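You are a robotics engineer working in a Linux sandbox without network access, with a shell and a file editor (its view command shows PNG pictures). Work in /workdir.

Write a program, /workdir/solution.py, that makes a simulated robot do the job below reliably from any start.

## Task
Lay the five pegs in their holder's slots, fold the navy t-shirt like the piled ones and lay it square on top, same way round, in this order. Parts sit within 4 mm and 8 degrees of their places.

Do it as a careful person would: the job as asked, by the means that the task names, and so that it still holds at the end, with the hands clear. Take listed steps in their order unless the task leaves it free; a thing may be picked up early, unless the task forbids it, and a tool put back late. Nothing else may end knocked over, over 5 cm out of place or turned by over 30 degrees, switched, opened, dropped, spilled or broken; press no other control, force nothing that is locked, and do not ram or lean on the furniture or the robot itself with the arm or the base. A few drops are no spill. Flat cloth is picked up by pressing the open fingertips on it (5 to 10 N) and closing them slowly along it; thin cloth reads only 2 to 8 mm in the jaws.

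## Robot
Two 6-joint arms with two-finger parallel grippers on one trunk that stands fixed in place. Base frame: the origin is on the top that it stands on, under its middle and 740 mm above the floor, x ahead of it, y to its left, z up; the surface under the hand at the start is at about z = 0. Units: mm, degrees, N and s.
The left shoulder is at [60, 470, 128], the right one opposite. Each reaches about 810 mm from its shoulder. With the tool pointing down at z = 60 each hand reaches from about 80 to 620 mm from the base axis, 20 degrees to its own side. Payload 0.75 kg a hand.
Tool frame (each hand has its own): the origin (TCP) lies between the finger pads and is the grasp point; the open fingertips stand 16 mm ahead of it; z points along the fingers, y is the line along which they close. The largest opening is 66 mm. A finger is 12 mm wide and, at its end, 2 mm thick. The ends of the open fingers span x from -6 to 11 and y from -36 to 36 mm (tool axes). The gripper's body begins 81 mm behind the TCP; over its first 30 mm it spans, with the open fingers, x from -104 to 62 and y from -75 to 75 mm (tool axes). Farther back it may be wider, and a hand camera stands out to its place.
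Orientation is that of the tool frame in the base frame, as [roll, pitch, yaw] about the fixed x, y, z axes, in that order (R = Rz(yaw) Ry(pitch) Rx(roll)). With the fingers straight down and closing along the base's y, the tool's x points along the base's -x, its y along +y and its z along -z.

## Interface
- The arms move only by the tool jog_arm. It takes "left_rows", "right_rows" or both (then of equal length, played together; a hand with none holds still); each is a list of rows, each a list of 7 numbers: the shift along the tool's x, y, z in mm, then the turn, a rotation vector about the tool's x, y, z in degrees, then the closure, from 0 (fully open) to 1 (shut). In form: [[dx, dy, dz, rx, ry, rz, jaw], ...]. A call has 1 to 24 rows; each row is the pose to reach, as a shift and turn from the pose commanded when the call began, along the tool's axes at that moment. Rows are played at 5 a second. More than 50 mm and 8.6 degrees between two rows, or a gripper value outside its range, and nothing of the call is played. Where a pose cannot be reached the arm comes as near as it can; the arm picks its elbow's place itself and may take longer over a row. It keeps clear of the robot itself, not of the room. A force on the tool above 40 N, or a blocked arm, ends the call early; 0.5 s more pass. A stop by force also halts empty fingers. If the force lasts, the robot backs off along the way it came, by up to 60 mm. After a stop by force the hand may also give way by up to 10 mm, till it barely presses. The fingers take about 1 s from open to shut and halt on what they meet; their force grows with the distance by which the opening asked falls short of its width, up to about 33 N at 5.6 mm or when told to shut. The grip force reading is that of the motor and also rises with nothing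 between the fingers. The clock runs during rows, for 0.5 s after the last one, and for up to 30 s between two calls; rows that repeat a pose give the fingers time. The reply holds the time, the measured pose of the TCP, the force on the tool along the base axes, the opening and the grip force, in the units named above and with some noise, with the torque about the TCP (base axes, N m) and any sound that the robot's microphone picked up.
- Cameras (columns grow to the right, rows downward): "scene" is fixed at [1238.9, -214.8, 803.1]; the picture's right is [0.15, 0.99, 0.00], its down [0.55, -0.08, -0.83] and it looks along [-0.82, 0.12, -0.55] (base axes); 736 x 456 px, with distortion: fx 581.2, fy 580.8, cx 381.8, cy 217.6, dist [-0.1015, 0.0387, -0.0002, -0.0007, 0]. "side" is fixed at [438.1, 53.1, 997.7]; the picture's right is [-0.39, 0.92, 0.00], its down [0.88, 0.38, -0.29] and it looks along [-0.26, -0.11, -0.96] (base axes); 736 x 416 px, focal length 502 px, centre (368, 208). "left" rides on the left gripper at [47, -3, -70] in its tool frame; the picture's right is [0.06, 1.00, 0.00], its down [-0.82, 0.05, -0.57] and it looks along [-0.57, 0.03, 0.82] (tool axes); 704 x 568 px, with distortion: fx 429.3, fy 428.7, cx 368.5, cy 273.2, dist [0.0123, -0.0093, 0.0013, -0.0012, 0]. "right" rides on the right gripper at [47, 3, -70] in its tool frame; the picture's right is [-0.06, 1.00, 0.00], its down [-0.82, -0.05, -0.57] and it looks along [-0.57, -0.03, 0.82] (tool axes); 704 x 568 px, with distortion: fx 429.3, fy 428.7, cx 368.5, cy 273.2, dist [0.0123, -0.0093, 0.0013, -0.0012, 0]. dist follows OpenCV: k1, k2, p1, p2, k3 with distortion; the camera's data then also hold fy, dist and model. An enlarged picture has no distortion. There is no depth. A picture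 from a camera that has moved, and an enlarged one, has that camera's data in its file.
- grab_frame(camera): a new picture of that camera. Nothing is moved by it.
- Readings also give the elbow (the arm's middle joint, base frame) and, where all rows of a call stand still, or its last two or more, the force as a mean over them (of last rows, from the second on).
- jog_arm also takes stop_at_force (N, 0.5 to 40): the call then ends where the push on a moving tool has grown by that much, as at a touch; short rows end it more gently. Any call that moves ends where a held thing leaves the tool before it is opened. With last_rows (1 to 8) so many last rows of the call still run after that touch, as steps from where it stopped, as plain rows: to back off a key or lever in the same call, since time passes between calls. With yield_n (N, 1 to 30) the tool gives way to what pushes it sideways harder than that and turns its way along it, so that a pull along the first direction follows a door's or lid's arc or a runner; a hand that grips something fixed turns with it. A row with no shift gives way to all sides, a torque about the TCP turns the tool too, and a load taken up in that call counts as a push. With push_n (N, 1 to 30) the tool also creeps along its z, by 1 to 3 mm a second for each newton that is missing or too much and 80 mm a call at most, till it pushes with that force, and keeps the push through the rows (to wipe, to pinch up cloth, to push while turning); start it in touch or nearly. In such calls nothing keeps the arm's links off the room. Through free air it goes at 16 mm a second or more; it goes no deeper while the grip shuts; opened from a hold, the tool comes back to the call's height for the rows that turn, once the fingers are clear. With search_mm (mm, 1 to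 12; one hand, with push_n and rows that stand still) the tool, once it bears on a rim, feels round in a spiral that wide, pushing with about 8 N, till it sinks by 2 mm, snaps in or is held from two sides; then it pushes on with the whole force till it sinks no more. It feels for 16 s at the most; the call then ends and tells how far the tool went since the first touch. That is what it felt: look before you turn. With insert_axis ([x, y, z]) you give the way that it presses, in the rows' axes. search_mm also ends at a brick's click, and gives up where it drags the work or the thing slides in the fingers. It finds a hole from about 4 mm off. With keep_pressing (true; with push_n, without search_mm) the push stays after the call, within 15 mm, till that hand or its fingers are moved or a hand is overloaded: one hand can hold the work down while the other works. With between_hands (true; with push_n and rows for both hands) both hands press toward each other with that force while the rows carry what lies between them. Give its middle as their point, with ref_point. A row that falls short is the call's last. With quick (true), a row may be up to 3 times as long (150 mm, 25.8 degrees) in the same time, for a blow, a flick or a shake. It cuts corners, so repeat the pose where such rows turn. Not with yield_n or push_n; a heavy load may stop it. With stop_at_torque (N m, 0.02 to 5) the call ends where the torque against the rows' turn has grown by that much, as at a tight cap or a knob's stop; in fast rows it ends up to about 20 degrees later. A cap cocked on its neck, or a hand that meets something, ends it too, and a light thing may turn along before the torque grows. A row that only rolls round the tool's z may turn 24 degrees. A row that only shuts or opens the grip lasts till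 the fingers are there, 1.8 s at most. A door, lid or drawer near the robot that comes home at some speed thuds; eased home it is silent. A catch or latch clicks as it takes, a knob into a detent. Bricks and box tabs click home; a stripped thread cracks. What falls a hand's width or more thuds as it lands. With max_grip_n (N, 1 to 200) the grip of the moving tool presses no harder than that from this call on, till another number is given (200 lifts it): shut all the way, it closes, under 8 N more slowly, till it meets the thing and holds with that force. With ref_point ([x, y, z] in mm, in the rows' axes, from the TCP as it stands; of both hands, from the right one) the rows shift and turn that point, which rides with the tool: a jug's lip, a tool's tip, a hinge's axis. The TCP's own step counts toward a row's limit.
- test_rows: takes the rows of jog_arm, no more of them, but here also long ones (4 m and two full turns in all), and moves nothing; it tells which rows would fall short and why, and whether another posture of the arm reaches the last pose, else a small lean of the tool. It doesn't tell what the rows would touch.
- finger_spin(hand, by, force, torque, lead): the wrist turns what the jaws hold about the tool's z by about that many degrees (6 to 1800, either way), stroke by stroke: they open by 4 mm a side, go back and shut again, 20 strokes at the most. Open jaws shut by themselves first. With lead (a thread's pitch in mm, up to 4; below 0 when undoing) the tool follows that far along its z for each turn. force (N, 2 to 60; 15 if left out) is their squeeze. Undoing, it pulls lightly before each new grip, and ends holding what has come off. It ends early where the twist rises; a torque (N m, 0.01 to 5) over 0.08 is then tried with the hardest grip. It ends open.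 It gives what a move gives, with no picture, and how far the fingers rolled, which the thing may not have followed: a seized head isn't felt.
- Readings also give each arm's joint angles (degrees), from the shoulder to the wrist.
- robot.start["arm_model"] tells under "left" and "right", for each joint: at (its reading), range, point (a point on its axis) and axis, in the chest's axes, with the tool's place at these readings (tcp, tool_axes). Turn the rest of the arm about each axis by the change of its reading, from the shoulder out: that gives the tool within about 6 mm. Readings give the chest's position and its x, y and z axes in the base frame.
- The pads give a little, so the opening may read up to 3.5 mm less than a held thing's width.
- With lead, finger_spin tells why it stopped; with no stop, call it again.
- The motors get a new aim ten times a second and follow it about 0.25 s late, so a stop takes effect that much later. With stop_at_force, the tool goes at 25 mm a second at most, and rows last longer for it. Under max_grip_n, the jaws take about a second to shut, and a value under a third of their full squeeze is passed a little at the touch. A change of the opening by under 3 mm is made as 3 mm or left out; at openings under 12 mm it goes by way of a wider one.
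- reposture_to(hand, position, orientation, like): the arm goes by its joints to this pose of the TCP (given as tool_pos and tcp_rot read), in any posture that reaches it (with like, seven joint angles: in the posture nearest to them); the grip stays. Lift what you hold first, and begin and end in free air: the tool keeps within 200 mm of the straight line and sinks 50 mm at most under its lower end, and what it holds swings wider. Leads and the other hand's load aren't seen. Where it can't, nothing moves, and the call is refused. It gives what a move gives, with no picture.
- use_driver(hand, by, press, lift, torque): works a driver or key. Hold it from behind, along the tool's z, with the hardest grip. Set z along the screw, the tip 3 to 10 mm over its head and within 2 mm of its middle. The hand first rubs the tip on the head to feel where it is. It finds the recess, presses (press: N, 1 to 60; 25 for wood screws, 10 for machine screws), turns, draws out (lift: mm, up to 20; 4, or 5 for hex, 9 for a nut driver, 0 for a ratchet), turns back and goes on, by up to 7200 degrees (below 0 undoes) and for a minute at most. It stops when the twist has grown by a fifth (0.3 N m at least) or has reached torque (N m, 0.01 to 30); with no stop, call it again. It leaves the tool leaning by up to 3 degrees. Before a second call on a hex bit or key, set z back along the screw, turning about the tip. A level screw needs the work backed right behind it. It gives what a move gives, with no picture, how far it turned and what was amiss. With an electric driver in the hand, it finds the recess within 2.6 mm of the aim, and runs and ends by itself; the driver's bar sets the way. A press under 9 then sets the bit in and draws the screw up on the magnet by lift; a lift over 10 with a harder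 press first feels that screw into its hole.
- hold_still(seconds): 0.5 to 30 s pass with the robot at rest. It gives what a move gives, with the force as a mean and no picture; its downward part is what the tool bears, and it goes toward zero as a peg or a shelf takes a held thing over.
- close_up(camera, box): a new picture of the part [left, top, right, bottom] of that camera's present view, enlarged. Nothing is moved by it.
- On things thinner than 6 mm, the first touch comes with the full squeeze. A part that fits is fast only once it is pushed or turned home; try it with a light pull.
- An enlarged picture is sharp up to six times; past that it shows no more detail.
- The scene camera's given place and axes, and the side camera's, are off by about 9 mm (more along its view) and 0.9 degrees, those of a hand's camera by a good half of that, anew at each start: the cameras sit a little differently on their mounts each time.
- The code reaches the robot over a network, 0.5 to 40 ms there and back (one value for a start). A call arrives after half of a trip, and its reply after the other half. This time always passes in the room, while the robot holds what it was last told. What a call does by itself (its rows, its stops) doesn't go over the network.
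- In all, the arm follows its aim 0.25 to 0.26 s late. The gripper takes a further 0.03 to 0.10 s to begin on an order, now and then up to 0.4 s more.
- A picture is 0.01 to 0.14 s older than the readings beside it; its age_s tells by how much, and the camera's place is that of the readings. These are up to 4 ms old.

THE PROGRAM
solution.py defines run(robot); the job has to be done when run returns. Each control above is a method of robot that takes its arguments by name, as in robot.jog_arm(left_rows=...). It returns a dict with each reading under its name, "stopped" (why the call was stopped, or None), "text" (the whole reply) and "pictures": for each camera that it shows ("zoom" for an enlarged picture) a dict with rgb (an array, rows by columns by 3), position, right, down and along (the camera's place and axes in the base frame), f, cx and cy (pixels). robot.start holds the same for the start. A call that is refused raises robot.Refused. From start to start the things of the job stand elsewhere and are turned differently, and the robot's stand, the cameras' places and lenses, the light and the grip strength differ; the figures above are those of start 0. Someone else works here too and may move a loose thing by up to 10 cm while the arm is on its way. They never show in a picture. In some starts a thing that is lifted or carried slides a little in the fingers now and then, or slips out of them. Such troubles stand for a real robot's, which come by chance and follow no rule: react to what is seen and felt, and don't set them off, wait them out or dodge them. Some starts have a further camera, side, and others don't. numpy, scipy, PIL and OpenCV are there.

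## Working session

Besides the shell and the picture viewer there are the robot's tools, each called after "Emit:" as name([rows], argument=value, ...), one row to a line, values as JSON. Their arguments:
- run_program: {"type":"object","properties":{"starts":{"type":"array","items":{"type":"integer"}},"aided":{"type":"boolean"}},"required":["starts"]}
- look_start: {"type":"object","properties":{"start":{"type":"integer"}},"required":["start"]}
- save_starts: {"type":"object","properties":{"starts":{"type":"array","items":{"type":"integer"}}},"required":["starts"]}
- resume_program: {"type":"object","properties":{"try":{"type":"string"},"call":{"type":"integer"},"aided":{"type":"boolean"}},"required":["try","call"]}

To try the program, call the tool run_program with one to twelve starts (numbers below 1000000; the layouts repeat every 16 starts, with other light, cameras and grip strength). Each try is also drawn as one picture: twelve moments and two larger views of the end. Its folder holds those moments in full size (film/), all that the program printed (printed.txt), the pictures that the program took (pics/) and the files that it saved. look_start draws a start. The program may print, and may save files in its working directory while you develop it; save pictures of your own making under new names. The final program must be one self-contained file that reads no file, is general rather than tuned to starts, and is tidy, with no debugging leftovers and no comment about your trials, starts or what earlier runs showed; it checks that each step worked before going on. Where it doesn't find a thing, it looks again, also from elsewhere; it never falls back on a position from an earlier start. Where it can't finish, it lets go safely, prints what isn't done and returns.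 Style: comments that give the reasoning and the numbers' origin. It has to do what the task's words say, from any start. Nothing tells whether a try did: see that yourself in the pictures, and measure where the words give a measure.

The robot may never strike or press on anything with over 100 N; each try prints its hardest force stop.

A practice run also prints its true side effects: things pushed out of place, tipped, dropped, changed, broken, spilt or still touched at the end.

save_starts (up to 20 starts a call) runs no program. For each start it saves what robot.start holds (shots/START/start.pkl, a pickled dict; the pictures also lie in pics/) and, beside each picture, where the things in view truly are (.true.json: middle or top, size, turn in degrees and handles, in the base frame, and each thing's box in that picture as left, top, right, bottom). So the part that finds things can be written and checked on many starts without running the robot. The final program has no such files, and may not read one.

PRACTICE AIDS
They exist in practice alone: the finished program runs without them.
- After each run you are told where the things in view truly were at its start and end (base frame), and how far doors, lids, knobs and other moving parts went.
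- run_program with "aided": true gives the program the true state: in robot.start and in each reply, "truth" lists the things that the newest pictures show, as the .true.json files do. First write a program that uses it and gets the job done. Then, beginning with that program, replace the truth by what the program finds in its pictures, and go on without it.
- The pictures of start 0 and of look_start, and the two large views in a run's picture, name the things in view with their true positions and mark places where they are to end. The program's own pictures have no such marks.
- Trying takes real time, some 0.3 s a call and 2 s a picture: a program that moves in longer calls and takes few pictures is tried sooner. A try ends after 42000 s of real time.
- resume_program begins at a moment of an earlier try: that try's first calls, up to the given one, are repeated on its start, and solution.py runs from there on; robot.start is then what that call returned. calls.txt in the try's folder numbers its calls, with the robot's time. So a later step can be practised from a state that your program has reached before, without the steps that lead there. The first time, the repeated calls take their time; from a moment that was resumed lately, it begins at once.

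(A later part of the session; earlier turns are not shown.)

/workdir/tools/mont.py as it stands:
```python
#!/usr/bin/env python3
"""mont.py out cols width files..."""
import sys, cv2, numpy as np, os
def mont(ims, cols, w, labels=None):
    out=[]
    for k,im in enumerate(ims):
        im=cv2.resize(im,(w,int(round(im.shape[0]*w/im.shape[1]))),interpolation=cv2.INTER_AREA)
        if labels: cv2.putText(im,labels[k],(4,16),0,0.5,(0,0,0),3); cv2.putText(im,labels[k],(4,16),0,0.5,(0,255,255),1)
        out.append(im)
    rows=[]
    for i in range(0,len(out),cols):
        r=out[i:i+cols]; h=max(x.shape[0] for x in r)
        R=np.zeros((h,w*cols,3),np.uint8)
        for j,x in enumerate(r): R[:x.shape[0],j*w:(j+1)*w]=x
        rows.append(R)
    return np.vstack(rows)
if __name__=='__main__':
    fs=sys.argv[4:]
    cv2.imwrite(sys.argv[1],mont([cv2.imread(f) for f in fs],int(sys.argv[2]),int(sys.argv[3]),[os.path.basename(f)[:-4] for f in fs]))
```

```bash
cd /workdir && cat src/30_sight.py src/40_calibration.py src/90_run.py src/dev.py
```

```text
# ------------------------------------------------------------------ pictures

def picture_pose(picture):
    pose = frame(picture["position"])
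    axes = np.column_stack([picture["right"], picture["down"], picture["along"]])
    pose[:3, :3] = Rotation.from_matrix(axes).as_matrix()
    return pose


def blurred(image, sigma):
    return cv2.GaussianBlur(np.asarray(image, np.float32), (0, 0), sigma)


def disc(radius):
    return cv2.getStructuringElement(cv2.MORPH_ELLIPSE, (2 * radius + 1,) * 2)


def grown(mask, radius):
    return cv2.dilate(mask.astype(np.uint8), disc(radius)) > 0


class Camera:
    """A camera with what has been learnt about it: its errors and its colour of wood."""

    def __init__(self, name, arm=None):
        self.name, self.arm = name, arm
        # A hand camera's errors are its arm's; the fixed one is off by 9 mm and 0.9 degrees.
        self.errors = arm.errors if arm else np.zeros(6)
        self.error_sizes = Arm.ERROR_SIZES if arm else np.array([8, 8, 14, 0.8, 0.8, 0.8])
        self.wood_samples = []
        self.fingers = None  # the pixels that the open fingers hide

    def learn_wood(self, view):
        """The table is the only large thing with clearly less blue than red."""
        wood = (view.blueness < -0.45) & (view.smooth[..., 1] > 60)
        if wood.mean() > 0.1:
            self.wood_samples.append([np.median(view.redness[wood]),
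                                      np.median(view.blueness[wood])])

    @property
    def wood(self):
        return np.median(self.wood_samples or [[0.28, -0.75]], axis=0)


class View:
    """One picture: its geometry, and its pixels sorted by colour.

    Exposure and colour cast differ between cameras, so colours are told apart by the
    logarithms of channel ratios, counted from those of the wood in the same camera.
    """

    def __init__(self, camera, picture):
        self.camera = camera
        self.rgb = picture["rgb"]
        self.matrix = np.array([[picture["f"], 0, picture["cx"]],
                                [0, picture.get("fy", picture["f"]), picture["cy"]], [0, 0, 1]])
        self.distortion = np.array(picture.get("dist", np.zeros(5)), float)
        self.given = picture_pose(picture)
        if camera.arm:
            self.joints = camera.arm.joints_for(self.given @ inverse(camera.arm.mount))
            self.torques = weight_torques(self.joints)
        self.place()

    def pose_with(self, errors):
        arm = self.camera.arm
        if not arm:
            return nudged(self.given, errors)
        return nudged(arm.true_pose(self.joints, self.torques, errors) @ arm.mount, errors[15:])

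    def place(self):
        """Apply the camera's errors as now known."""
        self.pose = self.pose_with(self.camera.errors)

    @property
    def tool(self):
        """The pose of the tool that carried the camera."""
        return self.camera.arm.true_pose(self.joints, self.torques, self.camera.errors)

    def project(self, points, pose=None):
        """Pixels of points; what lies behind or far beside the camera lands far outside."""
        pose = self.pose if pose is None else pose
        local = (np.asarray(points, float) - pose[:3, 3]) @ pose[:3, :3]
        depth = np.maximum(local[..., 2], 1e-3)
        x, y = np.clip(local[..., 0] / depth, -1.5, 1.5), np.clip(local[..., 1] / depth, -1.5, 1.5)
        k1, k2, p1, p2 = self.distortion[:4]
        square = x * x + y * y
        gain = 1 + k1 * square + k2 * square ** 2
        bent = np.stack([x * gain + 2 * p1 * x * y + p2 * (square + 2 * x * x),
                         y * gain + p1 * (square + 2 * y * y) + 2 * p2 * x * y], -1)
        return bent * np.diag(self.matrix)[:2] + self.matrix[:2, 2]

    def locate(self, pixels, z):
        """Where the pixels' rays meet the level z."""
        pixels = np.asarray(pixels, float).reshape(-1, 1, 2)
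        rays = at_height(cv2.undistortPoints(pixels, self.matrix, self.distortion)[:, 0], 1)
        rays = rays @ self.pose[:3, :3].T
        eye = self.pose[:3, 3]
        return eye + rays * ((z - eye[2]) / np.minimum(rays[:, 2], -1e-3))[:, None]

    def pixels_per_mm(self, point):
        return self.matrix[0, 0] / max(20.0, (point - self.pose[:3, 3]) @ self.pose[:3, 2])

    def sample(self, image, points):
        """The image's values at a grid of points; zero outside the picture."""
        pixels = self.project(points).astype(np.float32)
        return cv2.remap(np.asarray(image, np.float32), pixels[..., 0], pixels[..., 1],
                         cv2.INTER_LINEAR)

    @cached_property
    def smooth(self):
        return blurred(self.rgb, 0.7) + 4  # the 4 keeps grain in the dark from making colour

    @cached_property
    def redness(self):
        return np.log(self.smooth[..., 0] / self.smooth[..., 1])

    @cached_property
    def blueness(self):
        return np.log(self.smooth[..., 2] / self.smooth[..., 0])

    @cached_property
    def lit(self):
        """Not the black arms, the navy cloth or deep shadow."""
        red = self.smooth[..., 0]
        return red > 0.26 * np.percentile(red[::4, ::4], 90)

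    @cached_property
    def orange(self):
        """From 0 for wood to 1 for a peg, which is about 0.45 redder."""
        return np.clip((self.redness - self.camera.wood[0] - 0.1) / 0.25, 0, 1) * self.lit

    @cached_property
    def pale_orange(self):
        """The same for a peg off the wood, whose faces pale where they mirror the holder."""
        return np.clip((self.redness - self.camera.wood[0] - 0.04) / 0.15, 0, 1) * self.lit

    @cached_property
    def grey(self):
        """The holder and the top of the pile, which are about 0.55 bluer than wood."""
        return (self.blueness > self.camera.wood[1] + 0.3) & self.lit & ~self.navy

    @cached_property
    def navy(self):
        return blurred(self.blueness, 0.8) > self.camera.wood[1] + 0.85


# ------------------------------------------------- finding pegs and the holder

# Both as measured in the hand camera. The holder's x runs along its slots.
HOLDER_SIZE = np.array([92.0, 176.0])
RIM = 15.0
SLOT_SIZE = np.array([80.0, 26.0])
SLOT_OFFSETS = 34.0 * np.arange(-2, 3)
SLOT_FLOOR = 6.0
# A peg lies on its side, nose along +x. Its silhouette is made of the jaws and the two
# prongs, each convex and 13 mm high; its core holds the grey spring, gaps and pale faces.
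PEG_LENGTH, PEG_HEIGHT = 76.2, 16.0
PEG_BOTTOM, PEG_TOP = 1.6, 14.4
PEG_PARTS = ([(-3.5, 7.45), (20, 8.5), (38.1, 5), (38.1, -5), (20, -8.5), (-3.5, -7.45)],
             [(-38.1, 11.4), (-3.5, 7.45), (-3.5, 2.85), (-38.1, 7.8)],
             [(-38.1, -11.4), (-3.5, -7.45), (-3.5, -2.85), (-38.1, -7.8)])
PEG_CORE = ([(-35, 8.3), (-3.5, 5), (-3.5, -5), (-35, -8.3)],
            [(-3.5, 5), (20, 5.8), (35, 2.6), (35, -2.6), (20, -5.8), (-3.5, -5)])
# Where things may be: x and y from, x and y to.
WORK_AREA = np.array([[20.0, -640.0], [640.0, 820.0]])


def in_work_area(place):
    return bool(np.all((WORK_AREA[0] < place[:2]) & (place[:2] < WORK_AREA[1])))


class PegPatch:
    """The part of a picture round a peg, at 1 px per mm, to match a peg's silhouette with."""

    FINE = 4  # silhouettes are drawn this much finer and then averaged down

    def __init__(self, view, centre, reach=75, lowest=PEG_BOTTOM, pale=False):
        """What is below lowest on the peg may be hidden, and counts neither way."""
        self.view, self.lowest = view, lowest
        self.scale = 1 / view.pixels_per_mm(centre)
        self.size = 2 * reach
        self.shift = reach - self.scale * view.project(centre)
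        warp = np.column_stack([np.eye(2) * self.scale, self.shift])
        self.orange, self.known = (
            cv2.warpAffine(blurred(image, max(0.3, 0.4 / self.scale)), warp, (self.size,) * 2)
            for image in (view.pale_orange if pale else view.orange, view.lit))

    def draw(self, pose, parts=PEG_PARTS, lowest=None):
        canvas = np.zeros((self.size * self.FINE,) * 2, np.uint8)
        for part in parts:
            solid = np.vstack([at_height(part, lowest or self.lowest), at_height(part, PEG_TOP)])
            pixels = self.view.project(carry(pose, solid)) * self.scale + self.shift
            fine = np.round(16 * ((pixels + 0.5) * self.FINE - 0.5)).astype(np.int32)
            cv2.fillConvexPoly(canvas, cv2.convexHull(fine), 255, shift=4)
        return cv2.resize(canvas, (self.size,) * 2, interpolation=cv2.INTER_AREA) / np.float32(255)

    def search(self, centre):
        """The level pose that covers most orange and least else, in steps of 15 degrees."""
        evidence = blurred(2 * self.orange - self.known, 1.5)
        best, margin = (-np.inf, None), self.size // 2 - 50
        for yaw in range(0, 360, 15):
            pose = flat(centre, yaw, centre[2] - PEG_HEIGHT / 2)
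            template = self.draw(pose)[margin:-margin, margin:-margin]
            _, score, _, corner = cv2.minMaxLoc(cv2.matchTemplate(evidence, template, cv2.TM_CCORR))
            if score > best[0]:
                pixel = self.view.project(centre) + (np.array(corner) - margin) / self.scale
                best = (score, flat(self.view.locate(pixel, centre[2])[0], yaw, pose[2, 3]))
        return best[1]

    def weight(self, pose, sigma):
        """Which pixels count: not those of other pegs, and in the end only the outline."""
        whole, drawn = self.draw(pose, lowest=PEG_BOTTOM), self.draw(pose)
        weight = grown(drawn > 0.5, int(2 * sigma + 1)) * (1 - whole + drawn)
        return weight * (1 - self.draw(pose, PEG_CORE, PEG_BOTTOM) * (sigma < 2.5))

    def judge(self, pose):
        """The share of the silhouette that is orange, and of a band round it that is not."""
        drawn, whole = self.draw(pose), self.draw(pose, lowest=PEG_BOTTOM) > 0.5
        band = (grown(whole, 5) & ~grown(whole, 2)) * self.known
        return (float((drawn * self.orange).sum() / max(drawn.sum(), 1)),
                1 - float((band * self.orange).sum() / max(band.sum(), 1)))


def fit_peg(patches, pose, sizes):
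    """Gauss-Newton on the silhouettes; sizes tell how far each number may be off."""
    sizes = np.array(sizes, float)
    free, change = np.flatnonzero(sizes), np.zeros(6)
    for sigma in (3, 3, 2, 1.3, 1, 0.8, 0.8):
        weights = [patch.weight(nudged(pose, change), sigma) for patch in patches]

        def misfit(trial):
            return np.concatenate([
                blurred(weight * (patch.draw(nudged(pose, trial)) * patch.known - patch.orange),
                        sigma).ravel() for patch, weight in zip(patches, weights)])
        slopes = np.column_stack([misfit(change + delta) - misfit(change - delta)
                                  for delta in 0.5 * np.eye(6)[free]])
        prior = 3 / sizes[free] ** 2
        change[free] -= np.linalg.solve(slopes.T @ slopes + np.diag(prior),
                                        slopes.T @ misfit(change) + prior * change[free])
    return nudged(pose, change)


def find_pegs(view, least=0.6):
    """Pegs lying on the table, as (pose, share of it that is seen)."""
    solid = grown(view.orange > 0.6, 1).astype(np.uint8)
    count, labels, stats, middles = cv2.connectedComponentsWithStats(solid)
    pegs = []
    for label in range(1, count):
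        centre = view.locate(middles[label], PEG_HEIGHT / 2)[0]
        # A peg covers 900 to 1900 mm2, by the view; two may touch.
        area = stats[label, cv2.CC_STAT_AREA] / view.pixels_per_mm(centre) ** 2
        if not (in_work_area(centre) and 300 < area < 5000):
            continue
        patch = PegPatch(view, centre, reach=100 if area > 2000 else 75)
        for _ in range(2):
            pose = fit_peg([patch], patch.search(centre), (15, 15, 0, 0, 0, 15))
            seen, clear = patch.judge(pose)
            if seen < least or clear < 0.7:
                break
            if all(norm(pose[:2, 3] - other[:2, 3]) > 12 for other, _ in pegs):
                pegs.append((pose, seen))
            if area < 2000:
                break
            rest = ~grown(patch.draw(pose) > 0.5, 1)
            patch.orange, patch.known = patch.orange * rest, patch.known * rest
    return pegs


def rim_edges():
    """Points along the edges of the holder's top, and the way from the rim across each."""
    points, normals = [], []
    outlines = [(0, HOLDER_SIZE, 1)] + [(offset, SLOT_SIZE, -1) for offset in SLOT_OFFSETS]
    for (offset, size, outward), axis, side in itertools.product(outlines, (0, 1), (-1, 1)):
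        across, along = side * np.eye(3)[axis], np.eye(3)[1 - axis]
        half = size[1 - axis] / 2 - 4
        for place in np.linspace(-half, half, int(half / 2.5) + 1):
            points.append(across * size[axis] / 2 + along * place + (0, offset, RIM))
            normals.append(across * outward)
    return np.array(points), np.array(normals)


def fit_holder(view, pose, sizes, ranges=(4, 3, 2, 1.5, 1)):
    """Fit the rims' edges, searched for within ranges (mm) of where they should be.

    Returns the pose and the edge points that bear it out, or None.
    """
    points, normals = rim_edges()
    sizes, change = np.array(sizes, float) + 1e-4, np.zeros(6)
    # The rims are the bluest thing about; an edge against a peg is no rim's.
    blue = np.log(view.smooth[..., 2])
    blocked = grown(view.pale_orange > 0.7, 2).astype(np.float32)
    for reach in ranges:
        now = nudged(pose, change)
        reach = max(reach, 2 / view.pixels_per_mm(now[:3, 3]))
        offsets = np.linspace(-reach, reach, 25)
        lines = carry(now, points[:, None] + offsets[:, None] * normals[:, None])
        pixels = view.project(lines)
        drop = -np.gradient(map_coordinates(blue, pixels.T[::-1], order=1).T, axis=1)
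        drop = cv2.blur(drop, (3, 1))
        edge, every = drop.argmax(1), np.arange(len(points))
        found = pixels[every, edge]
        usable = ((edge > 0) & (edge < 24) & (np.maximum(drop, 0).sum(1) > 0.08)
                  & (map_coordinates(blocked, found.T[::-1], order=1, cval=1) < 0.5)
                  & (view.sample(view.grey, lines[:, :1])[:, 0] > 0.5))
        if usable.sum() < 25:
            return None
        along = view.project(carry(now, points + np.cross(normals, (0, 0, 1)))) - pixels[:, 12]
        across = along[usable, ::-1] * (1, -1) / np.linalg.norm(along[usable], axis=1)[:, None]
        noise = max(0.4, 0.2 * view.pixels_per_mm(now[:3, 3]))

        def misfit(trial):
            shown = view.project(carry(nudged(pose, trial), points[usable]))
            return ((shown - found[usable]) * across).sum(1) / noise
        change = sizes * least_squares(lambda scaled: np.r_[misfit(scaled * sizes), 3 * scaled],
                                       change / sizes, loss="soft_l1", f_scale=1.5).x
    good = np.abs(misfit(change)) < 2
    if good.mean() < 0.6 or (np.abs(normals[usable][good]).sum(0)[:2] < 4).any():
        return None
    return nudged(pose, change), points[usable][good]


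def search_holder(view, area=WORK_AREA):
    """The holder's rough pose: bright rims in a grey oblong, in the picture seen from above."""
< truncated lines 324-366 >
...the arm's bearing, and lean away from its shoulder.
    """
    bearing = arm.bearing(target)
    for extra in sorted(range(-30, 60, 3), key=abs):
        leaned = (lean + extra) * toward(bearing)
        sight = tool_pose((0, 0, 0), bearing + turn, leaned)[:3, :3] @ SIGHT_LINE
        tip = at_height(target, 0) - distance * sight
        if (tip[2] > 130 and tip[0] > 90 and norm(tip[:2]) > POLE_CLEARANCE + 30
                and norm(tip[:2] - arm.shoulder[:2]) > 190
                and arm.reaches(tool_pose(tip, bearing + turn, leaned))):
            return step(tip, bearing + turn, leaned, FULL_OPENING)
    return None


def fingertip_corners(dark):
    """Pixels of the two corners of each fingertip, from the mask of the open fingers."""
    rows, columns = np.nonzero(dark)
    pixels, corners = np.column_stack([columns, rows]), []
    for inward, half in ((1, columns < dark.shape[1] / 2), (-1, columns >= dark.shape[1] / 2)):
        finger = pixels[half & (rows < dark.shape[0] / 2)]
        for way in ((0.8 * inward, -0.6), (inward, 0.12)):
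            reach = finger @ way
            corners.append(finger[reach > reach.max() - 0.7].mean(0) + 0.7 * np.array(way))
    return np.array(corners)


class Eyes:
    """The three cameras that every start has, and the errors of their readings.

    The readings put a hand's camera up to 6 degrees wrong. Pegs and holder lie still on
    the table, so seeing them from several postures tells those errors, by least squares.
    """

    def __init__(self, robot, hands):
        self.robot = robot
        self.cameras = {arm.name: Camera(arm.name, arm) for arm in hands.both}
        self.cameras["scene"] = Camera("scene")
        for name, camera in self.cameras.items():
            camera.learn_wood(View(camera, robot.start["pictures"][name]))
        self.views = []
        self.landmarks = []  # (kind, [x, y, yaw])
        self.sightings = []  # (view, landmark's number, its points, their pixels, noise in px)
        self.fingertips = {}  # camera: (view, points in the tool frame, their pixels)

    def look(self, name):
        picture = self.robot.grab_frame(camera=name)["pictures"][name]
        return View(self.cameras[name], picture)

    def study(self, view):
        """Add what a view shows to the evidence, and improve the errors by it."""
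        view.camera.learn_wood(view)
        self.views.append(view)
        self._record(view)
        self._solve()

    def conclude(self):
        """Find the fingertips, then measure all views anew with the errors taken out."""
        for camera in self.cameras.values():
            views = [view for view in self.views if view.camera is camera]
            if camera.arm and len(views) > 2:
                self._find_fingers(camera, views)
        self._solve()
        self.sightings = []
        for view in self.views:
            self._record(view)
        self._solve()

    def holder(self):
        poses = [flat(place, place[2]) for kind, place in self.landmarks if kind == "holder"]
        return poses[-1] if poses else None

    def pegs(self):
        return [place[:2] for kind, place in self.landmarks if kind == "peg"]

    def _find_fingers(self, camera, views):
        # The fingers are what stays dark, and in place, in every picture.
        shades = [view.smooth[..., 0] / np.percentile(view.smooth[::4, ::4, 0], 90)
                  for view in views]
        dark = np.sort(shades, axis=0)[-2] < 0.55
        _, labels = cv2.connectedComponents(dark.astype(np.uint8))
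        middle = dark.shape[0] // 2
        dark &= np.isin(labels, labels[middle - 40:middle + 80, [0, -1]])
        camera.fingers = grown(dark, 4)
        points = [(TIP[0] + along, side * FULL_OPENING / 2, TIP[2])
                  for side in (-1, 1) for along in (4.9, -4.9)]
        try:
            pixels = fingertip_corners(dark)
        except ValueError:
            return
        if np.abs(views[0].project(carry(views[0].tool, points)) - pixels).max() < 80:
            self.fingertips[camera] = (views[0], np.array(points), pixels)

    def _record(self, view):
        seen = []
        for pose, share in find_pegs(view, least=0.72):
            seen.append(("peg", pose, np.array([(-25.0, 0, 8), (25, 0, 8)]), 1.0))
        found = find_holder(view, sizes=(8, 8, 15, 3, 3, 5))
        if found and len(found[1]) > 110:
            pose, edges = found
            corners = edges[[np.argmax(edges @ (x, y, 0)) for x in (-1, 1) for y in (-1, 1)]]
            seen.append(("holder", pose, corners, 0.3))
        for (kind, pose, points, blur), number in zip(seen, self._identify(seen)):
            pixels = view.project(carry(pose, points))
            if number is None:
                number = len(self.landmarks)
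                self.landmarks.append((kind, np.array([*pose[:2, 3], yaw_of(pose)])))
            elif abs(wrap(yaw_of(pose) - self.landmarks[number][1][2])) > 90:
                points = points * (-1, -1, 1)  # the holder looks the same from both sides
            noise = 0.3 + blur * view.pixels_per_mm(pose[:3, 3])
            self.sightings.append((view, number, points, pixels, noise))

    def _identify(self, seen):
        """Each thing's landmark, under the one shift of the view that pairs up most."""
        pairs = [(index, number, place[:2] - pose[:2, 3])
                 for index, (kind, pose, _, _) in enumerate(seen)
                 for number, (sort, place) in enumerate(self.landmarks)
                 if kind == sort and norm(place[:2] - pose[:2, 3]) < 80
                 and abs(wrap(place[2] - yaw_of(pose), 360 if kind == "peg" else 180)) < 14]
        best, numbers = 0, {}
        for _, _, shift in pairs:
            agreed = {index: number for index, number, gap in pairs if norm(gap - shift) < 28}
            if len(agreed) - norm(shift) / 90 > best:
                best, numbers = len(agreed) - norm(shift) / 90, agreed
        return [numbers.get(index) for index in range(len(seen))]

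    def _solve(self):
        cameras = list(self.cameras.values())
        sizes = np.concatenate([camera.error_sizes for camera in cameras])
        cuts = np.cumsum([len(camera.errors) for camera in cameras])

        def misfit(unknowns):
            scaled, places = unknowns[:cuts[-1]], unknowns[cuts[-1]:].reshape(-1, 3)
            errors = dict(zip(cameras, np.split(scaled * sizes, cuts[:-1])))
            poses = {view: view.pose_with(errors[view.camera]) for view in self.views}
            things = [flat(place, place[2]) for place in places]
            terms = [(view.project(carry(things[number], points), poses[view]) - pixels) / noise
                     for view, number, points, pixels, noise in self.sightings]
            for camera, (view, points, pixels) in self.fingertips.items():
                mount = nudged(camera.arm.mount, errors[camera][15:])
                terms.append((view.project(points, mount) - pixels) / 1.5)
            terms = np.concatenate([np.zeros((0, 2))] + terms)
            # Far misses count for little: the thing may have been moved in between.
            misses = np.linalg.norm(terms, axis=1, keepdims=True) + 1e-9
            return np.r_[(terms * 3 * np.sqrt(np.log1p((misses / 3) ** 2)) / misses).ravel(), scaled]

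        guess = np.concatenate([camera.errors / camera.error_sizes for camera in cameras]
                               + [place for _, place in self.landmarks])
        result = least_squares(misfit, guess, max_nfev=25, ftol=1e-3)
        log("solve", len(self.sightings), len(self.landmarks), round(result.cost, 1), result.nfev)  #dev
        errors = np.split(result.x[:cuts[-1]] * sizes, cuts[:-1])
        for camera, solved in zip(cameras, errors):
            camera.errors[:] = solved
        for (_, place), solved in zip(self.landmarks, result.x[cuts[-1]:].reshape(-1, 3)):
            place[:] = solved
        for view in self.views:
            view.place()


class Cell:
    """The robot with its hands and eyes."""

    # Views for the calibration, as distance, turn and lean: the wrist's errors only part
    # from the camera's when it rolls, and the shoulder's from the elbow's when the reach varies.
    STUDY_VIEWS = ((330, 0, 0), (270, 80, 0), (200, 0, -25), (270, -80, 0), (220, -140, 20),
                   (380, 0, 25), (200, 30, 10))

    def __init__(self, robot):
        self.robot = robot
        self.hands = Hands(robot)
        self.eyes = Eyes(robot, self.hands)
        self.left, self.right = self.hands.both

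    def rest_step(self, arm):
        """Ahead of the arm's own shoulder and high: clear of the other arm and of the view."""
        return step((270, arm.side * 500, 300), 0, (0, 0), FULL_OPENING)

    def rest(self, *arms):
        """Raise these hands and take them aside."""
        paths = {}
        for arm in arms:
            if norm(arm.aim["tip"] - self.rest_step(arm)["tip"]) > 1:
                paths[arm] = [self.rise_step(arm), self.rest_step(arm)]
        if paths:
            self.hands.move(paths, stride=46)

    def rise_step(self, arm, height=130):
        tip = arm.aim["tip"]
        return step(at_height(tip, max(tip[2], height)))

    def view_from(self, arm, pose_step):
        # The step is held for two rows more, since a picture is older than its readings.
        self.hands.go(arm, self.rise_step(arm), pose_step, step(rows=2), stride=46)
        return self.eyes.look(arm.name)

    def look_at(self, place, distance):
        """A view of a place on the table by the hand on whose side it is."""
        arm = self.left if place[1] > 0 else self.right
        self.rest(self.hands.other(arm))
        return self.view_from(arm, vantage(arm, place, distance) or self.rest_step(arm))

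    def let_go(self):
        """Lower what a hand still holds, open the fingers and rise."""
        for arm in self.hands.both:
            if arm.aim["opening"] < 5 and arm.width > 0.8:
                self.hands.go(arm, step(at_height(arm.aim["tip"], 25)), stop_at_force=15)
            if arm.aim["opening"] < 30:
                self.hands.go(arm, step(opening=30))
            self.hands.go(arm, self.rise_step(arm))

    def calibrate(self):
        for arm in self.hands.both:
            self.hands.anchor(arm)
        self.rest(*self.hands.both)
        self.eyes.study(self.eyes.look("scene"))
        for arm in self.hands.both:
            for number, (distance, turn, lean) in enumerate(self.STUDY_VIEWS):
                target = self._study_target(arm, number)
                pose_step = vantage(arm, target, distance, turn * arm.side, lean)
                if pose_step:
                    self.eyes.study(self.view_from(arm, pose_step))
            self.rest(arm)
        self.eyes.conclude()
        log_calibration(self)  #dev

    def _study_target(self, arm, number):
        """The holder or the nearest pegs by turns; failing both, the table ahead."""
        holder, pegs = self.eyes.holder(), self.eyes.pegs()
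        if holder is not None and number % 3 != 1 and norm(holder[:2, 3] - arm.shoulder[:2]) < 680:
            return holder[:2, 3]
        pegs.sort(key=lambda place: norm(place - arm.shoulder[:2]))
        return np.mean(pegs[:3], axis=0) if pegs else np.array([350, 150.0 * arm.side])


def run(robot):
    cell = Cell(robot)
    dev_start(cell)  #dev
    cell.calibrate()
    pegs = PegJob(cell)
    done = pegs.run()
    cell.rest(*cell.hands.both)
    print("done", done)
    dev_save(cell, holder=pegs.holder)  #dev
# ---- development only
import time, pickle, builtins
np.set_printoptions(precision=1, suppress=True, linewidth=220)
LOG=open('log.txt','w',buffering=1); T0=time.time(); DEV={}
def log(*a): LOG.write(' '.join(map(str,a))+'\n')
def print(*a): builtins.print(*a); log('PRINT',*a)
def log_move(arm,reply,n):
    extra=[l for l in reply['text'].split('\n') if not l.startswith(('clock','left_','right_','chest','left joints','right joints'))]
    log(f"    t={reply['clock']} w={time.time()-T0:.0f} #{DEV.get('calls')} n={n} {arm.name[0]} tip={arm.tip} miss={arm.miss()} F={arm.force} w={arm.width}",*(['!!',reply['stopped'],extra] if reply['stopped'] or extra else []))
class Spy:
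    def __init__(s,robot): s._r=robot
    def __getattr__(s,k):
        v=getattr(s._r,k)
        if k in('start','Refused'): return v
        def call(**kw):
            r=v(**kw); DEV['calls']=DEV.get('calls',0)+1
            if r.get('truth'):
                for t in r['truth']:
                    if t['name']!='line peg': DEV[t['name']]=t
                DEV['truth']=r['truth']
            if k in('grab_frame','close_up'): log('    pic',DEV['calls'],kw['camera'])
            return r
        return call
def dev_start(cell):
    cell.robot=cell.hands.robot=cell.eyes.robot=Spy(cell.robot); DEV['truth0']=DEV['truth']=cell.robot.start.get('truth') or []
    for t in DEV['truth']: DEV[t['name']]=t
def truth_near(pose):
    T=[t for t in DEV['truth'] if t['name']=='line peg']
    if T:
        t=min(T,key=lambda t:norm(pose[:2,3]-t['centre'][:2])); return 'err',pose[:2,3]-t['centre'][:2],round(wrap(yaw_of(pose)-t['yaw']),1)
def log_calibration(cell):
    for c in cell.eyes.cameras.values(): log('CAL',c.name,c.errors,c.wood.round(2).tolist(),c in cell.eyes.fingertips)
    for k,(kind,p) in enumerate(cell.eyes.landmarks):
        T=[t for t in DEV['truth0'] if t['name']==('line peg' if kind=='peg' else 'peg holder')]
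        t=min(T,key=lambda t:norm(p[:2]-t['centre'][:2])) if T else None
        log('CAL',kind,p,[sum(s[1]==k and s[0].camera is c for s in cell.eyes.sightings) for c in cell.eyes.cameras.values()],'err',t and p[:2]-t['centre'][:2])
def dev_save(cell,name='state',**more):
    pickle.dump(dict(arms={a.name:dict(errors=a.errors,trim=a.trim,friction=a.friction,command=a.command,aim=a.aim,mount=a.mount) for a in cell.hands.both},
        cams={n:dict(errors=c.errors,wood_samples=c.wood_samples,fingers=c.fingers) for n,c in cell.eyes.cameras.items()},more=more,calls=DEV.get('calls')),open(name+'.pkl','wb'))
    log('friction',(10*cell.right.friction),10*cell.right.trim); log('SAVED',name,'after call',DEV.get('calls'))

def truth_slots():
    H=DEV.get('peg holder')
    if not H: return ''
    h=flat(H['centre'],H['yaw'])
    return 'TRUE '+' '.join('%d,%d,z%d,t%d'%(*carry(inverse(h),t['centre']),t['tilt']) for t in DEV['truth'] if t['name']=='line peg' and np.all(np.abs(carry(inverse(h),t['centre'])[:2])<(55,95)))
def dev_load(cell,path):
    st=pickle.load(open(path,'rb'))
    for a in cell.hands.both:
        d=st['arms'][a.name]; a.errors[:]=d['errors']; a.trim=d['trim']; a.friction=d.get('friction',a.friction); a.command=d['command']; a.aim=d['aim']; a.mount=d['mount']
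    for n,c in cell.eyes.cameras.items():
        d=st['cams'][n]; c.errors[:]=d['errors']; c.wood_samples=d['wood_samples']; c.fingers=d['fingers']
    DEV['calls']=st['calls']
    return st['more']
```

```bash
cd /workdir && sed -n 320,370p src/30_sight.py; head -30 src/40_calibration.py; cat tools/show.sh tools/top.py tools/pic.py; ls runs | tail -20; ls runs/021_start0 runs/021_start0/pics | head -60
```

```text
def search_holder(view, area=WORK_AREA):
    """The holder's rough pose: bright rims in a grey oblong, in the picture seen from above."""
    cell = 2.0
    grid = np.stack(np.meshgrid(*(np.arange(low, high, cell) for low, high in area.T)), -1)
    grid = at_height(grid, RIM)
    known = view.sample(view.lit & (view.orange < 0.5), grid)
    blue = view.sample(np.log(view.smooth[..., 2]), grid)
    ridges = np.clip(blue - blurred(blue * known, 2.5) / (blurred(known, 2.5) + 1e-3), -0.15, 0.15)
    grey = view.sample(view.grey, grid)
    layers = np.dstack([ridges * grey / 0.15, 2 * grey - known]).astype(np.float32)
    half = 56
    local = cell * np.stack(np.meshgrid(*[np.arange(-half, half + 1)] * 2), -1)
    best = (0, None)
    for yaw in range(0, 180, 4):
        x, y = np.abs(local @ toward(yaw)), np.abs(local @ toward(yaw + 90))
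        beyond = np.maximum(x - HOLDER_SIZE[0] / 2, y - HOLDER_SIZE[1] / 2)
        slot = (x < SLOT_SIZE[0] / 2) & (np.abs(wrap(y, 34)) < SLOT_SIZE[1] / 2)
        rims = (beyond < 0) & ~slot
        template = np.dstack([4 * (rims - blurred(rims, 2.5)) * (beyond < 0),
                              1.0 * (beyond < 0) - 2 * ((beyond > 0) & (beyond < 14))])
        scores = cv2.matchTemplate(layers, template.astype(np.float32), cv2.TM_CCORR)
        _, score, _, (column, row) = cv2.minMaxLoc(scores)
        if score > best[0]:
            best = (score, flat(grid[row + half, column + half], yaw))
    return best[1]


def find_holder(view, near=None, sizes=(8, 8, 3, 0.7, 0.7, 5)):
    """The holder's pose and its edge points that were seen, or None."""
    area = WORK_AREA if near is None else near[:2, 3] + np.array([[-240], [240]])
    rough = search_holder(view, area)
    return None if rough is None else fit_holder(view, rough, sizes)


# --------------------------------------------------------------- calibration

# The way from a hand's camera through between its fingertips, in the tool frame.
SIGHT_LINE = np.array([-0.45, 0, 0.89])
POLE_CLEARANCE = 150.0  # the trunk is a pole on the base axis; a hand is 104 mm to its side


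def vantage(arm, target, distance, turn=0.0, lean=0.0):
    """A step that shows the target between the open fingers, this far beyond them.

    turn counts from the arm's bearing, and lean away from its shoulder.
    """
    bearing = arm.bearing(target)
    for extra in sorted(range(-30, 60, 3), key=abs):
        leaned = (lean + extra) * toward(bearing)
        sight = tool_pose((0, 0, 0), bearing + turn, leaned)[:3, :3] @ SIGHT_LINE
        tip = at_height(target, 0) - distance * sight
        if (tip[2] > 130 and tip[0] > 90 and norm(tip[:2]) > POLE_CLEARANCE + 30
                and norm(tip[:2] - arm.shoulder[:2]) > 190
                and arm.reaches(tool_pose(tip, bearing + turn, leaned))):
            return step(tip, bearing + turn, leaned, FULL_OPENING)
    return None


def fingertip_corners(dark):
    """Pixels of the two corners of each fingertip, from the mask of the open fingers."""
    rows, columns = np.nonzero(dark)
    pixels, corners = np.column_stack([columns, rows]), []
    for inward, half in ((1, columns < dark.shape[1] / 2), (-1, columns >= dark.shape[1] / 2)):
        finger = pixels[half & (rows < dark.shape[0] / 2)]
#!/bin/bash
# show.sh [cols] [width]: log + pictures of the newest run
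cd /workdir; r=$(ls runs | sort | tail -1); date; echo $r; cut -c1-${CUT:-190} runs/$r/log.txt | grep -v "^friction\|^    pic" ; python3 tools/pic.py $r ${1:-3} ${2:-620} 0-9999
#!/usr/bin/env python3
"""top.py run state cols call... : top-down maps (x down, y right, 100 mm grid) of pictures by call number -> v/m.png; env Z, BOX=x0,x1,y0,y1, RES"""
exec(open('/workdir/tools/lib.py').read())
from pic import pics
def topdown(v,z=3,box=(0,660,-350,750),res=0.8,gain=1.5):
    xs=np.arange(box[0],box[1],1/res); ys=np.arange(box[2],box[3],1/res)
    g=np.stack(np.meshgrid(xs,ys,indexing='ij'),-1)
    im=v.sample(v.rgb[...,::-1],at_height(g,z)); im=(255*(im.clip(0,255)/255)**(1/gain)).astype('u1')
    o=im.copy()
    for x in range(int(np.ceil(box[0]/100))*100,box[1],100):
        r=int((x-box[0])*res); cv2.line(o,(0,r),(o.shape[1],r),(255,255,255),1); cv2.putText(im,str(x),(2,r-2),0,0.4,(0,255,255),1); cv2.putText(o,str(x),(2,r-2),0,0.4,(0,255,255),1)
    for y in range(int(np.ceil(box[2]/100))*100,box[3],100):
        c=int((y-box[2])*res); cv2.line(o,(c,0),(c,o.shape[0]),(255,255,255),1); cv2.putText(im,str(y),(c+2,o.shape[0]-4),0,0.4,(0,255,255),1); cv2.putText(o,str(y),(c+2,o.shape[0]-4),0,0.4,(0,255,255),1)
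    return cv2.addWeighted(im,.75,o,.25,0)
def anyview(r,f):
    n=os.path.basename(f)[:-4].split('_')[1]
    if n=='zoom': r.cams['zoom']=r.cams['scene']
    if n not in r.cams: r.cams[n]=Camera(n)
    return r.view(f)
if __name__=='__main__':
    r=Run(sys.argv[1],sys.argv[2]); P=pics(sys.argv[1]); want=[]
    for a in sys.argv[4:]:
        lo,_,hi=a.partition('-'); want+=[c for c in P if int(lo)<=c<=int(hi or lo)]
    box=[int(x) for x in os.environ.get('BOX','0,660,-350,750').split(',')]
    ims=[topdown(anyview(r,P[c]),float(os.environ.get('Z',3)),box,float(os.environ.get('RES',.7))) for c in want]
    cv2.imwrite('/workdir/v/m.png',mont(ims,int(sys.argv[3]),ims[0].shape[1],[str(c) for c in want])); print(want)
#!/usr/bin/env python3
"""pic.py run cols width call... : montage of the pictures taken at these call numbers (a-b ranges allowed)"""
import sys, glob, re, cv2
sys.path.insert(0,'/workdir/tools')
from mont import mont
def pics(run):
    d=f'/workdir/runs/{run}'
    calls=[int(l.split()[1]) for l in open(d+'/log.txt') if l.strip().startswith('pic ')]
    fs=[f for f in sorted(glob.glob(d+'/pics/*.png'),key=lambda f:int(f.split('/')[-1].split('_')[0])) if not f.split('/')[-1].startswith('000')]
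    return dict(zip(calls,fs[-len(calls):] if len(fs)>len(calls) else fs))
if __name__=='__main__':
    P=pics(sys.argv[1]); want=[]
    for a in sys.argv[4:]:
        lo,_,hi=a.partition('-'); want+=[c for c in P if int(lo)<=c<=int(hi or lo)]
    cv2.imwrite('/workdir/v/m.png',mont([cv2.imread(P[c]) for c in want],int(sys.argv[2]),int(sys.argv[3]),[str(c) for c in want])); print(want)
011_start8
012_start0
012_start1
012_start6
012_start7
013_start13
013_start2
013_start3
013_start4
013_start5
013_start9
014_start0
015_start0
016_start0
017_start0
018_start0
019_start0
020_start0
021_start0
022_start0
runs/021_start0:
calls.txt
film
film.png
log.txt
pics
printed.txt
s2.pkl
s3.pkl
s4.pkl
solution.py

runs/021_start0/pics:
223_side.json
223_side.png
225_right.json
225_right.png
230_scene.json
230_scene.png
233_scene.json
233_scene.png
234_side.json
234_side.png
236_left.json
236_left.png
241_scene.json
241_scene.png
242_side.json
242_side.png
247_scene.json
247_scene.png
248_side.json
248_side.png
```

View /workdir/start0/pics/000_scene.png

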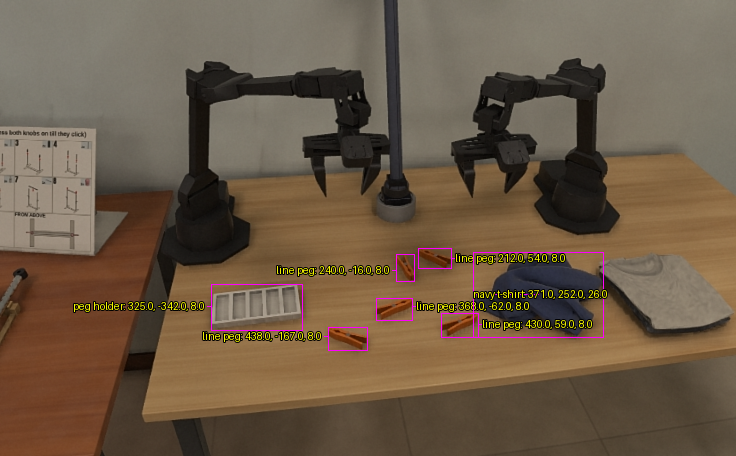

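View /workdir/start0/pics/000_side.png

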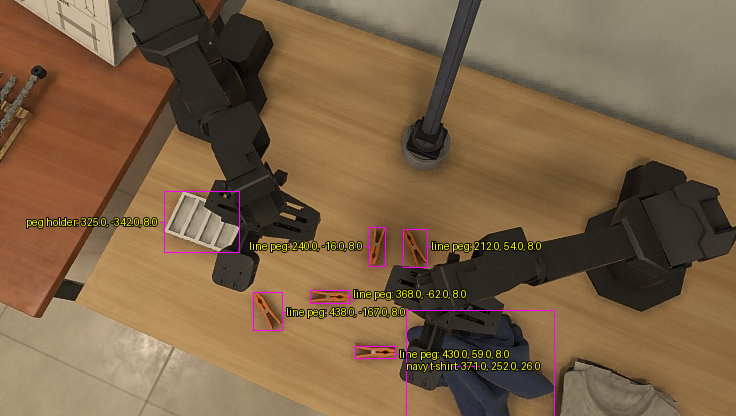

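```bash
cd /workdir && cat shots/0/pics/000_scene.true.json | head -c 3500; echo; cat runs/021_start0/log.txt | cut -c1-200; cat runs/022_start0/log.txt | cut -c1-200; cat exp/e8.py; python3 tools/pic.py 021_start0 3 620 0-9999
```

```text
{"time_s": 0.0, "things": [{"name": "peg holder", "centre": [325.0, -342.0, 8.0], "size": [92.0, 176.0, 15.0], "yaw": -177.0, "tilt": 0, "foot_top_z": [0.0, 15.0], "box": [211, 284, 302, 330]}, {"name": "line peg", "centre": [430.0, 59.0, 8.0], "size": [76.0, 23.0, 16.0], "yaw": 112.0, "tilt": 0, "foot_top_z": [0.0, 16.0], "box": [441, 313, 478, 337]}, {"name": "line peg", "centre": [368.0, -62.0, 8.0], "size": [76.0, 23.0, 16.0], "yaw": 111.0, "tilt": 0, "foot_top_z": [0.0, 16.0], "box": [376, 298, 412, 320]}, {"name": "line peg", "centre": [438.0, -167.0, 8.0], "size": [76.0, 23.0, 16.0], "yaw": -122.0, "tilt": 0, "foot_top_z": [0.0, 16.0], "box": [328, 327, 367, 350]}, {"name": "line peg", "centre": [212.0, 54.0, 8.0], "size": [76.0, 23.0, 16.0], "yaw": -133.0, "tilt": 0, "foot_top_z": [0.0, 16.0], "box": [418, 248, 451, 268]}, {"name": "line peg", "centre": [240.0, -16.0, 8.0], "size": [76.0, 23.0, 16.0], "yaw": 10.0, "tilt": 0, "foot_top_z": [0.0, 16.0], "box": [396, 254, 414, 281]}, {"name": "navy t-shirt", "centre": [371.0, 252.0, 26.0], "corners": [[375.0, 103.0, 8.0], [497.0, 278.0, 5.0], [372.0, 386.0, 30.0], [254.0, 224.0, 3.0]], "top_z": 80.0, "own_corners": [[427.0, 272.0, 6.0], [398.0, 227.0, 2.0], [363.0, 286.0, 1.0], [363.0, 106.0, 7.0]], "lies_open": 0.2, "neck": [329.0, 216.0, 2.0], "box": [473, 252, 603, 337]}]}
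    t=308.2 w=22 #188 n=15 r tip=[315.8  29.1  83.1] miss=[-0.2  1.1  3.1] F=[-4.  -7.6 -1.5] w=66.1
    pic 189 right
CORNER [303.5   3.8]
GRIP (np.float64(27.452941017470888), array([319.5,  25.8]), 83.69006752597979)
    t=309.6 w=31 #190 n=4 r tip=[319.3  27.5  15.4] miss=[-0.2  1.6 -0.6] F=[0.5 1.3 1.3] w=45.8
    t=310.5 w=36 #191 n=1 r tip=[319.5  27.3  11.2] miss=[0.  1.5 3.2] F=[2.1 3.5 0.2] w=45.8
    t=313.2 w=58 #192 n=6 r tip=[321.2  31.8   2.3] miss=[ 1.7  6.  -5.7] F=[-0.6 -1.9  5.8] w=1.8
PINCH [('right', 1.8, array([321.2,  31.8,   2.3]))]
    t=316.8 w=99 #193 n=15 l tip=[481.  398.5 375.7] miss=[ 1.  -1.5 -4.3] F=[-6.8 -2.2 -5.7] w=3.1
    t=316.8 w=99 #193 n=15 r tip=[478.9 -78.9 376.3] miss=[-1.1  1.1 -3.7] F=[4.1 3.1 1.9] w=1.8
    pic 194 scene
  SHIRT [[444, 96, 135], [474, -79, 323], [505, 49, 40], [484, 416, 364]] [512.0, 306.0, 149.0] 0.22 389.0
    t=320.0 w=120 #195 n=13 l tip=[167.3 331.6  51. ] miss=[-2.7  1.6  1. ] F=[1.8 0.2 0.3] w=3.1
    t=320.0 w=120 #195 n=13 r tip=[ 170.3 -146.7   48.2] miss=[ 0.3  3.3 -1.8] F=[0.7 0.6 0.2] w=1.8
    t=322.2 w=140 #196 n=6 l tip=[170.4 329.7 138.4] miss=[ 0.4 -0.3 -1.6] F=[-0.8 -0.2 -2.6] w=30.1
    pic 197 scene
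    pic 198 side
  SHIRT [[318, 54, 2], [204, -128, 6], [488, 27, 1], [130, 345, 11]] [379.0, 282.0, 2.0] 0.62 59.0
friction [3.  5.5 6.  2.2 2.4 3.3] [ 2.4  2.4 -3.  -0.4  3.5  3.9]
SAVED s2 after call 198
    t=325.2 w=169 #199 n=12 l tip=[472.2  42.2  78.8] miss=[-2.2  0.6 -1.2] F=[-7.1  7.1 -1.4] w=65.8
    pic 200 left
CORNER [482.   11.1]
GRIP (np.float64(29.568883707497267), array([456. ,  24.1]), -56.85566683709651)
    t=326.9 w=184 #201 n=5 l tip=[451.5  24.4  13. ] miss=[-4.5  0.2 -3. ] F=[ 0.4 -1.3  1.3] w=46.2
    t=327.6 w=192 #202 n=1 l tip=[455.3  25.1   6.6] miss=[-0.7  1.  -1.4] F=[-4.   5.3  0.6] w=46.2
    t=330.4 w=223 #203 n=6 l tip=[458.4  21.6   3.9] miss=[ 2.4 -2.5 -4.1] F=[-1.6  1.7  7. ] w=4.2
PINCH [('left', 4.2, array([458.4,  21.6,   3.9]))]
    t=335.6 w=266 #204 n=23 l tip=[259.4 233.  559.2] miss=[-0.6 -2.  -0.8] F=[ 1.8 -1.2  4.9] w=3.8
    t=335.6 w=266 #204 n=23 r tip=[255.6 -82.5 487.5] miss=[-4.4  2.5 -2.5] F=[1.5 2.7 3.1] w=1.8
    pic 205 scene
    pic 206 side
  SHIRT [[330, -66, 203], [278, -87, 438], [268, 216, 561], [217, 200, 55]] [328.0, 270.0, 298.0] 0.21 580.0
friction [3.  5.5 6.  2.2 2.4 3.3] [ 2.4  2.4 -3.  -0.4  3.5  3.9]
SAVED s3 after call 206
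    t=341.7 w=326 #207 n=24 l tip=[561.2 235.5  24.3] miss=[ 1.2  0.5 -0.7] F=[ 0.4 -0.6  0.1] w=3.8 !! stopped in row 24 (right hand): the held thing left the tool; the commanded pose is now the meas
    t=341.7 w=326 #207 n=24 r tip=[481.3 -83.3  28.8] miss=[-3.7  1.7  3.8] F=[-2.8 -2.3  0.2] w=0.0 !! stopped in row 24 (right hand): the held thing left the tool; the commanded pose is now the meas
   retry last leg
    t=342.6 w=333 #208 n=1 l tip=[559.6 234.6  28.9] miss=[-0.4 -0.4  3.9] F=[ 4.2 -1.5 -1. ] w=3.8
    t=342.6 w=333 #208 n=1 r tip=[486.  -79.9  32.5] miss=[1.  5.1 7.5] F=[-3.6 -3.  -0.5] w=0.0
    t=344.6 w=345 #209 n=6 l tip=[562.5 232.9 121.5] miss=[ 2.5 -2.1  6.5] F=[-0.3 -0.4 -1.4] w=29.7
    t=344.6 w=345 #209 n=6 r tip=[484.9 -81.1 121.5] miss=[-0.1  3.9  6.5] F=[-4.1 -2.9 -1.4] w=29.7
    t=347.8 w=348 #210 n=13 l tip=[264.9 502.9 302.8] miss=[-5.1  2.9  2.8] F=[ 0.2 -0.2 -2.4] w=66.1
    t=347.8 w=348 #210 n=13 r tip=[ 264.6 -506.1  300.1] miss=[-5.4 -6.1  0.1] F=[ 0.7  1.  -2.2] w=63.7
    pic 211 scene
    pic 212 side
  SHIRT [[311, -72, 2], [467, -91, 3], [590, 238, -12], [109, 204, 3]] [367.0, 314.0, 2.0] 0.76 37.0
friction [3.  5.5 6.  2.2 2.4 3.3] [ 2.4  2.4 -3.  -0.4  3.5  3.9]
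SAVED s4 after call 212
    t=322.4 w=178 #196 n=6 r tip=[ 167.6 -145.1  142. ] miss=[-2.7  1.7  3.8] F=[-0.3 -0.1 -2.3] w=29.7
    t=325.0 w=197 #197 n=10 r tip=[461.6  27.4  87.7] miss=[-6.3  1.3  7.7] F=[-7.3 -5.2 -0.1] w=66.1
    pic 198 right
def main(robot):
    boot(robot,'018_start0/s1')
    for p,op in(((322,24),46),((335,48),60)):
        yaw=93
        mv({R:[step(at_height(p,60),yaw,pinch_lean(R,p,yaw),op),step(at_height(p,16))]},stride=46)
        mv({R:[step(at_height(p,8))]}); cell.eyes.look('right')
        for w in [op]+list(np.linspace(op,0,5)[1:]):
            r=cell.robot.jog_arm(right_rows=[[0,0,0,0,0,0,1-w/66]],push_n=6,keep_pressing=True); hands.take(r); log(r['clock'],R.tip,R.force,R.width,r['right_finger_force'],[l for l in r['text'].split('\n') if not l.startswith(('clock','left_','right_','chest'))]); cell.eyes.look('right')
        R.command=R.forward(R.joints); R.aim=dict(R.aim,tip=R.tip,opening=0.)
        mv({R:[step(R.tip+(0,0,25))]}); cell.eyes.look('right'); log('W',R.width)
        mv({R:[step(R.aim['tip']+(0,0,-15)),step(opening=40,rows=3),step(R.aim['tip']+(0,0,30))]})
[189, 194, 197, 198, 200, 205, 206, 211, 212]
```

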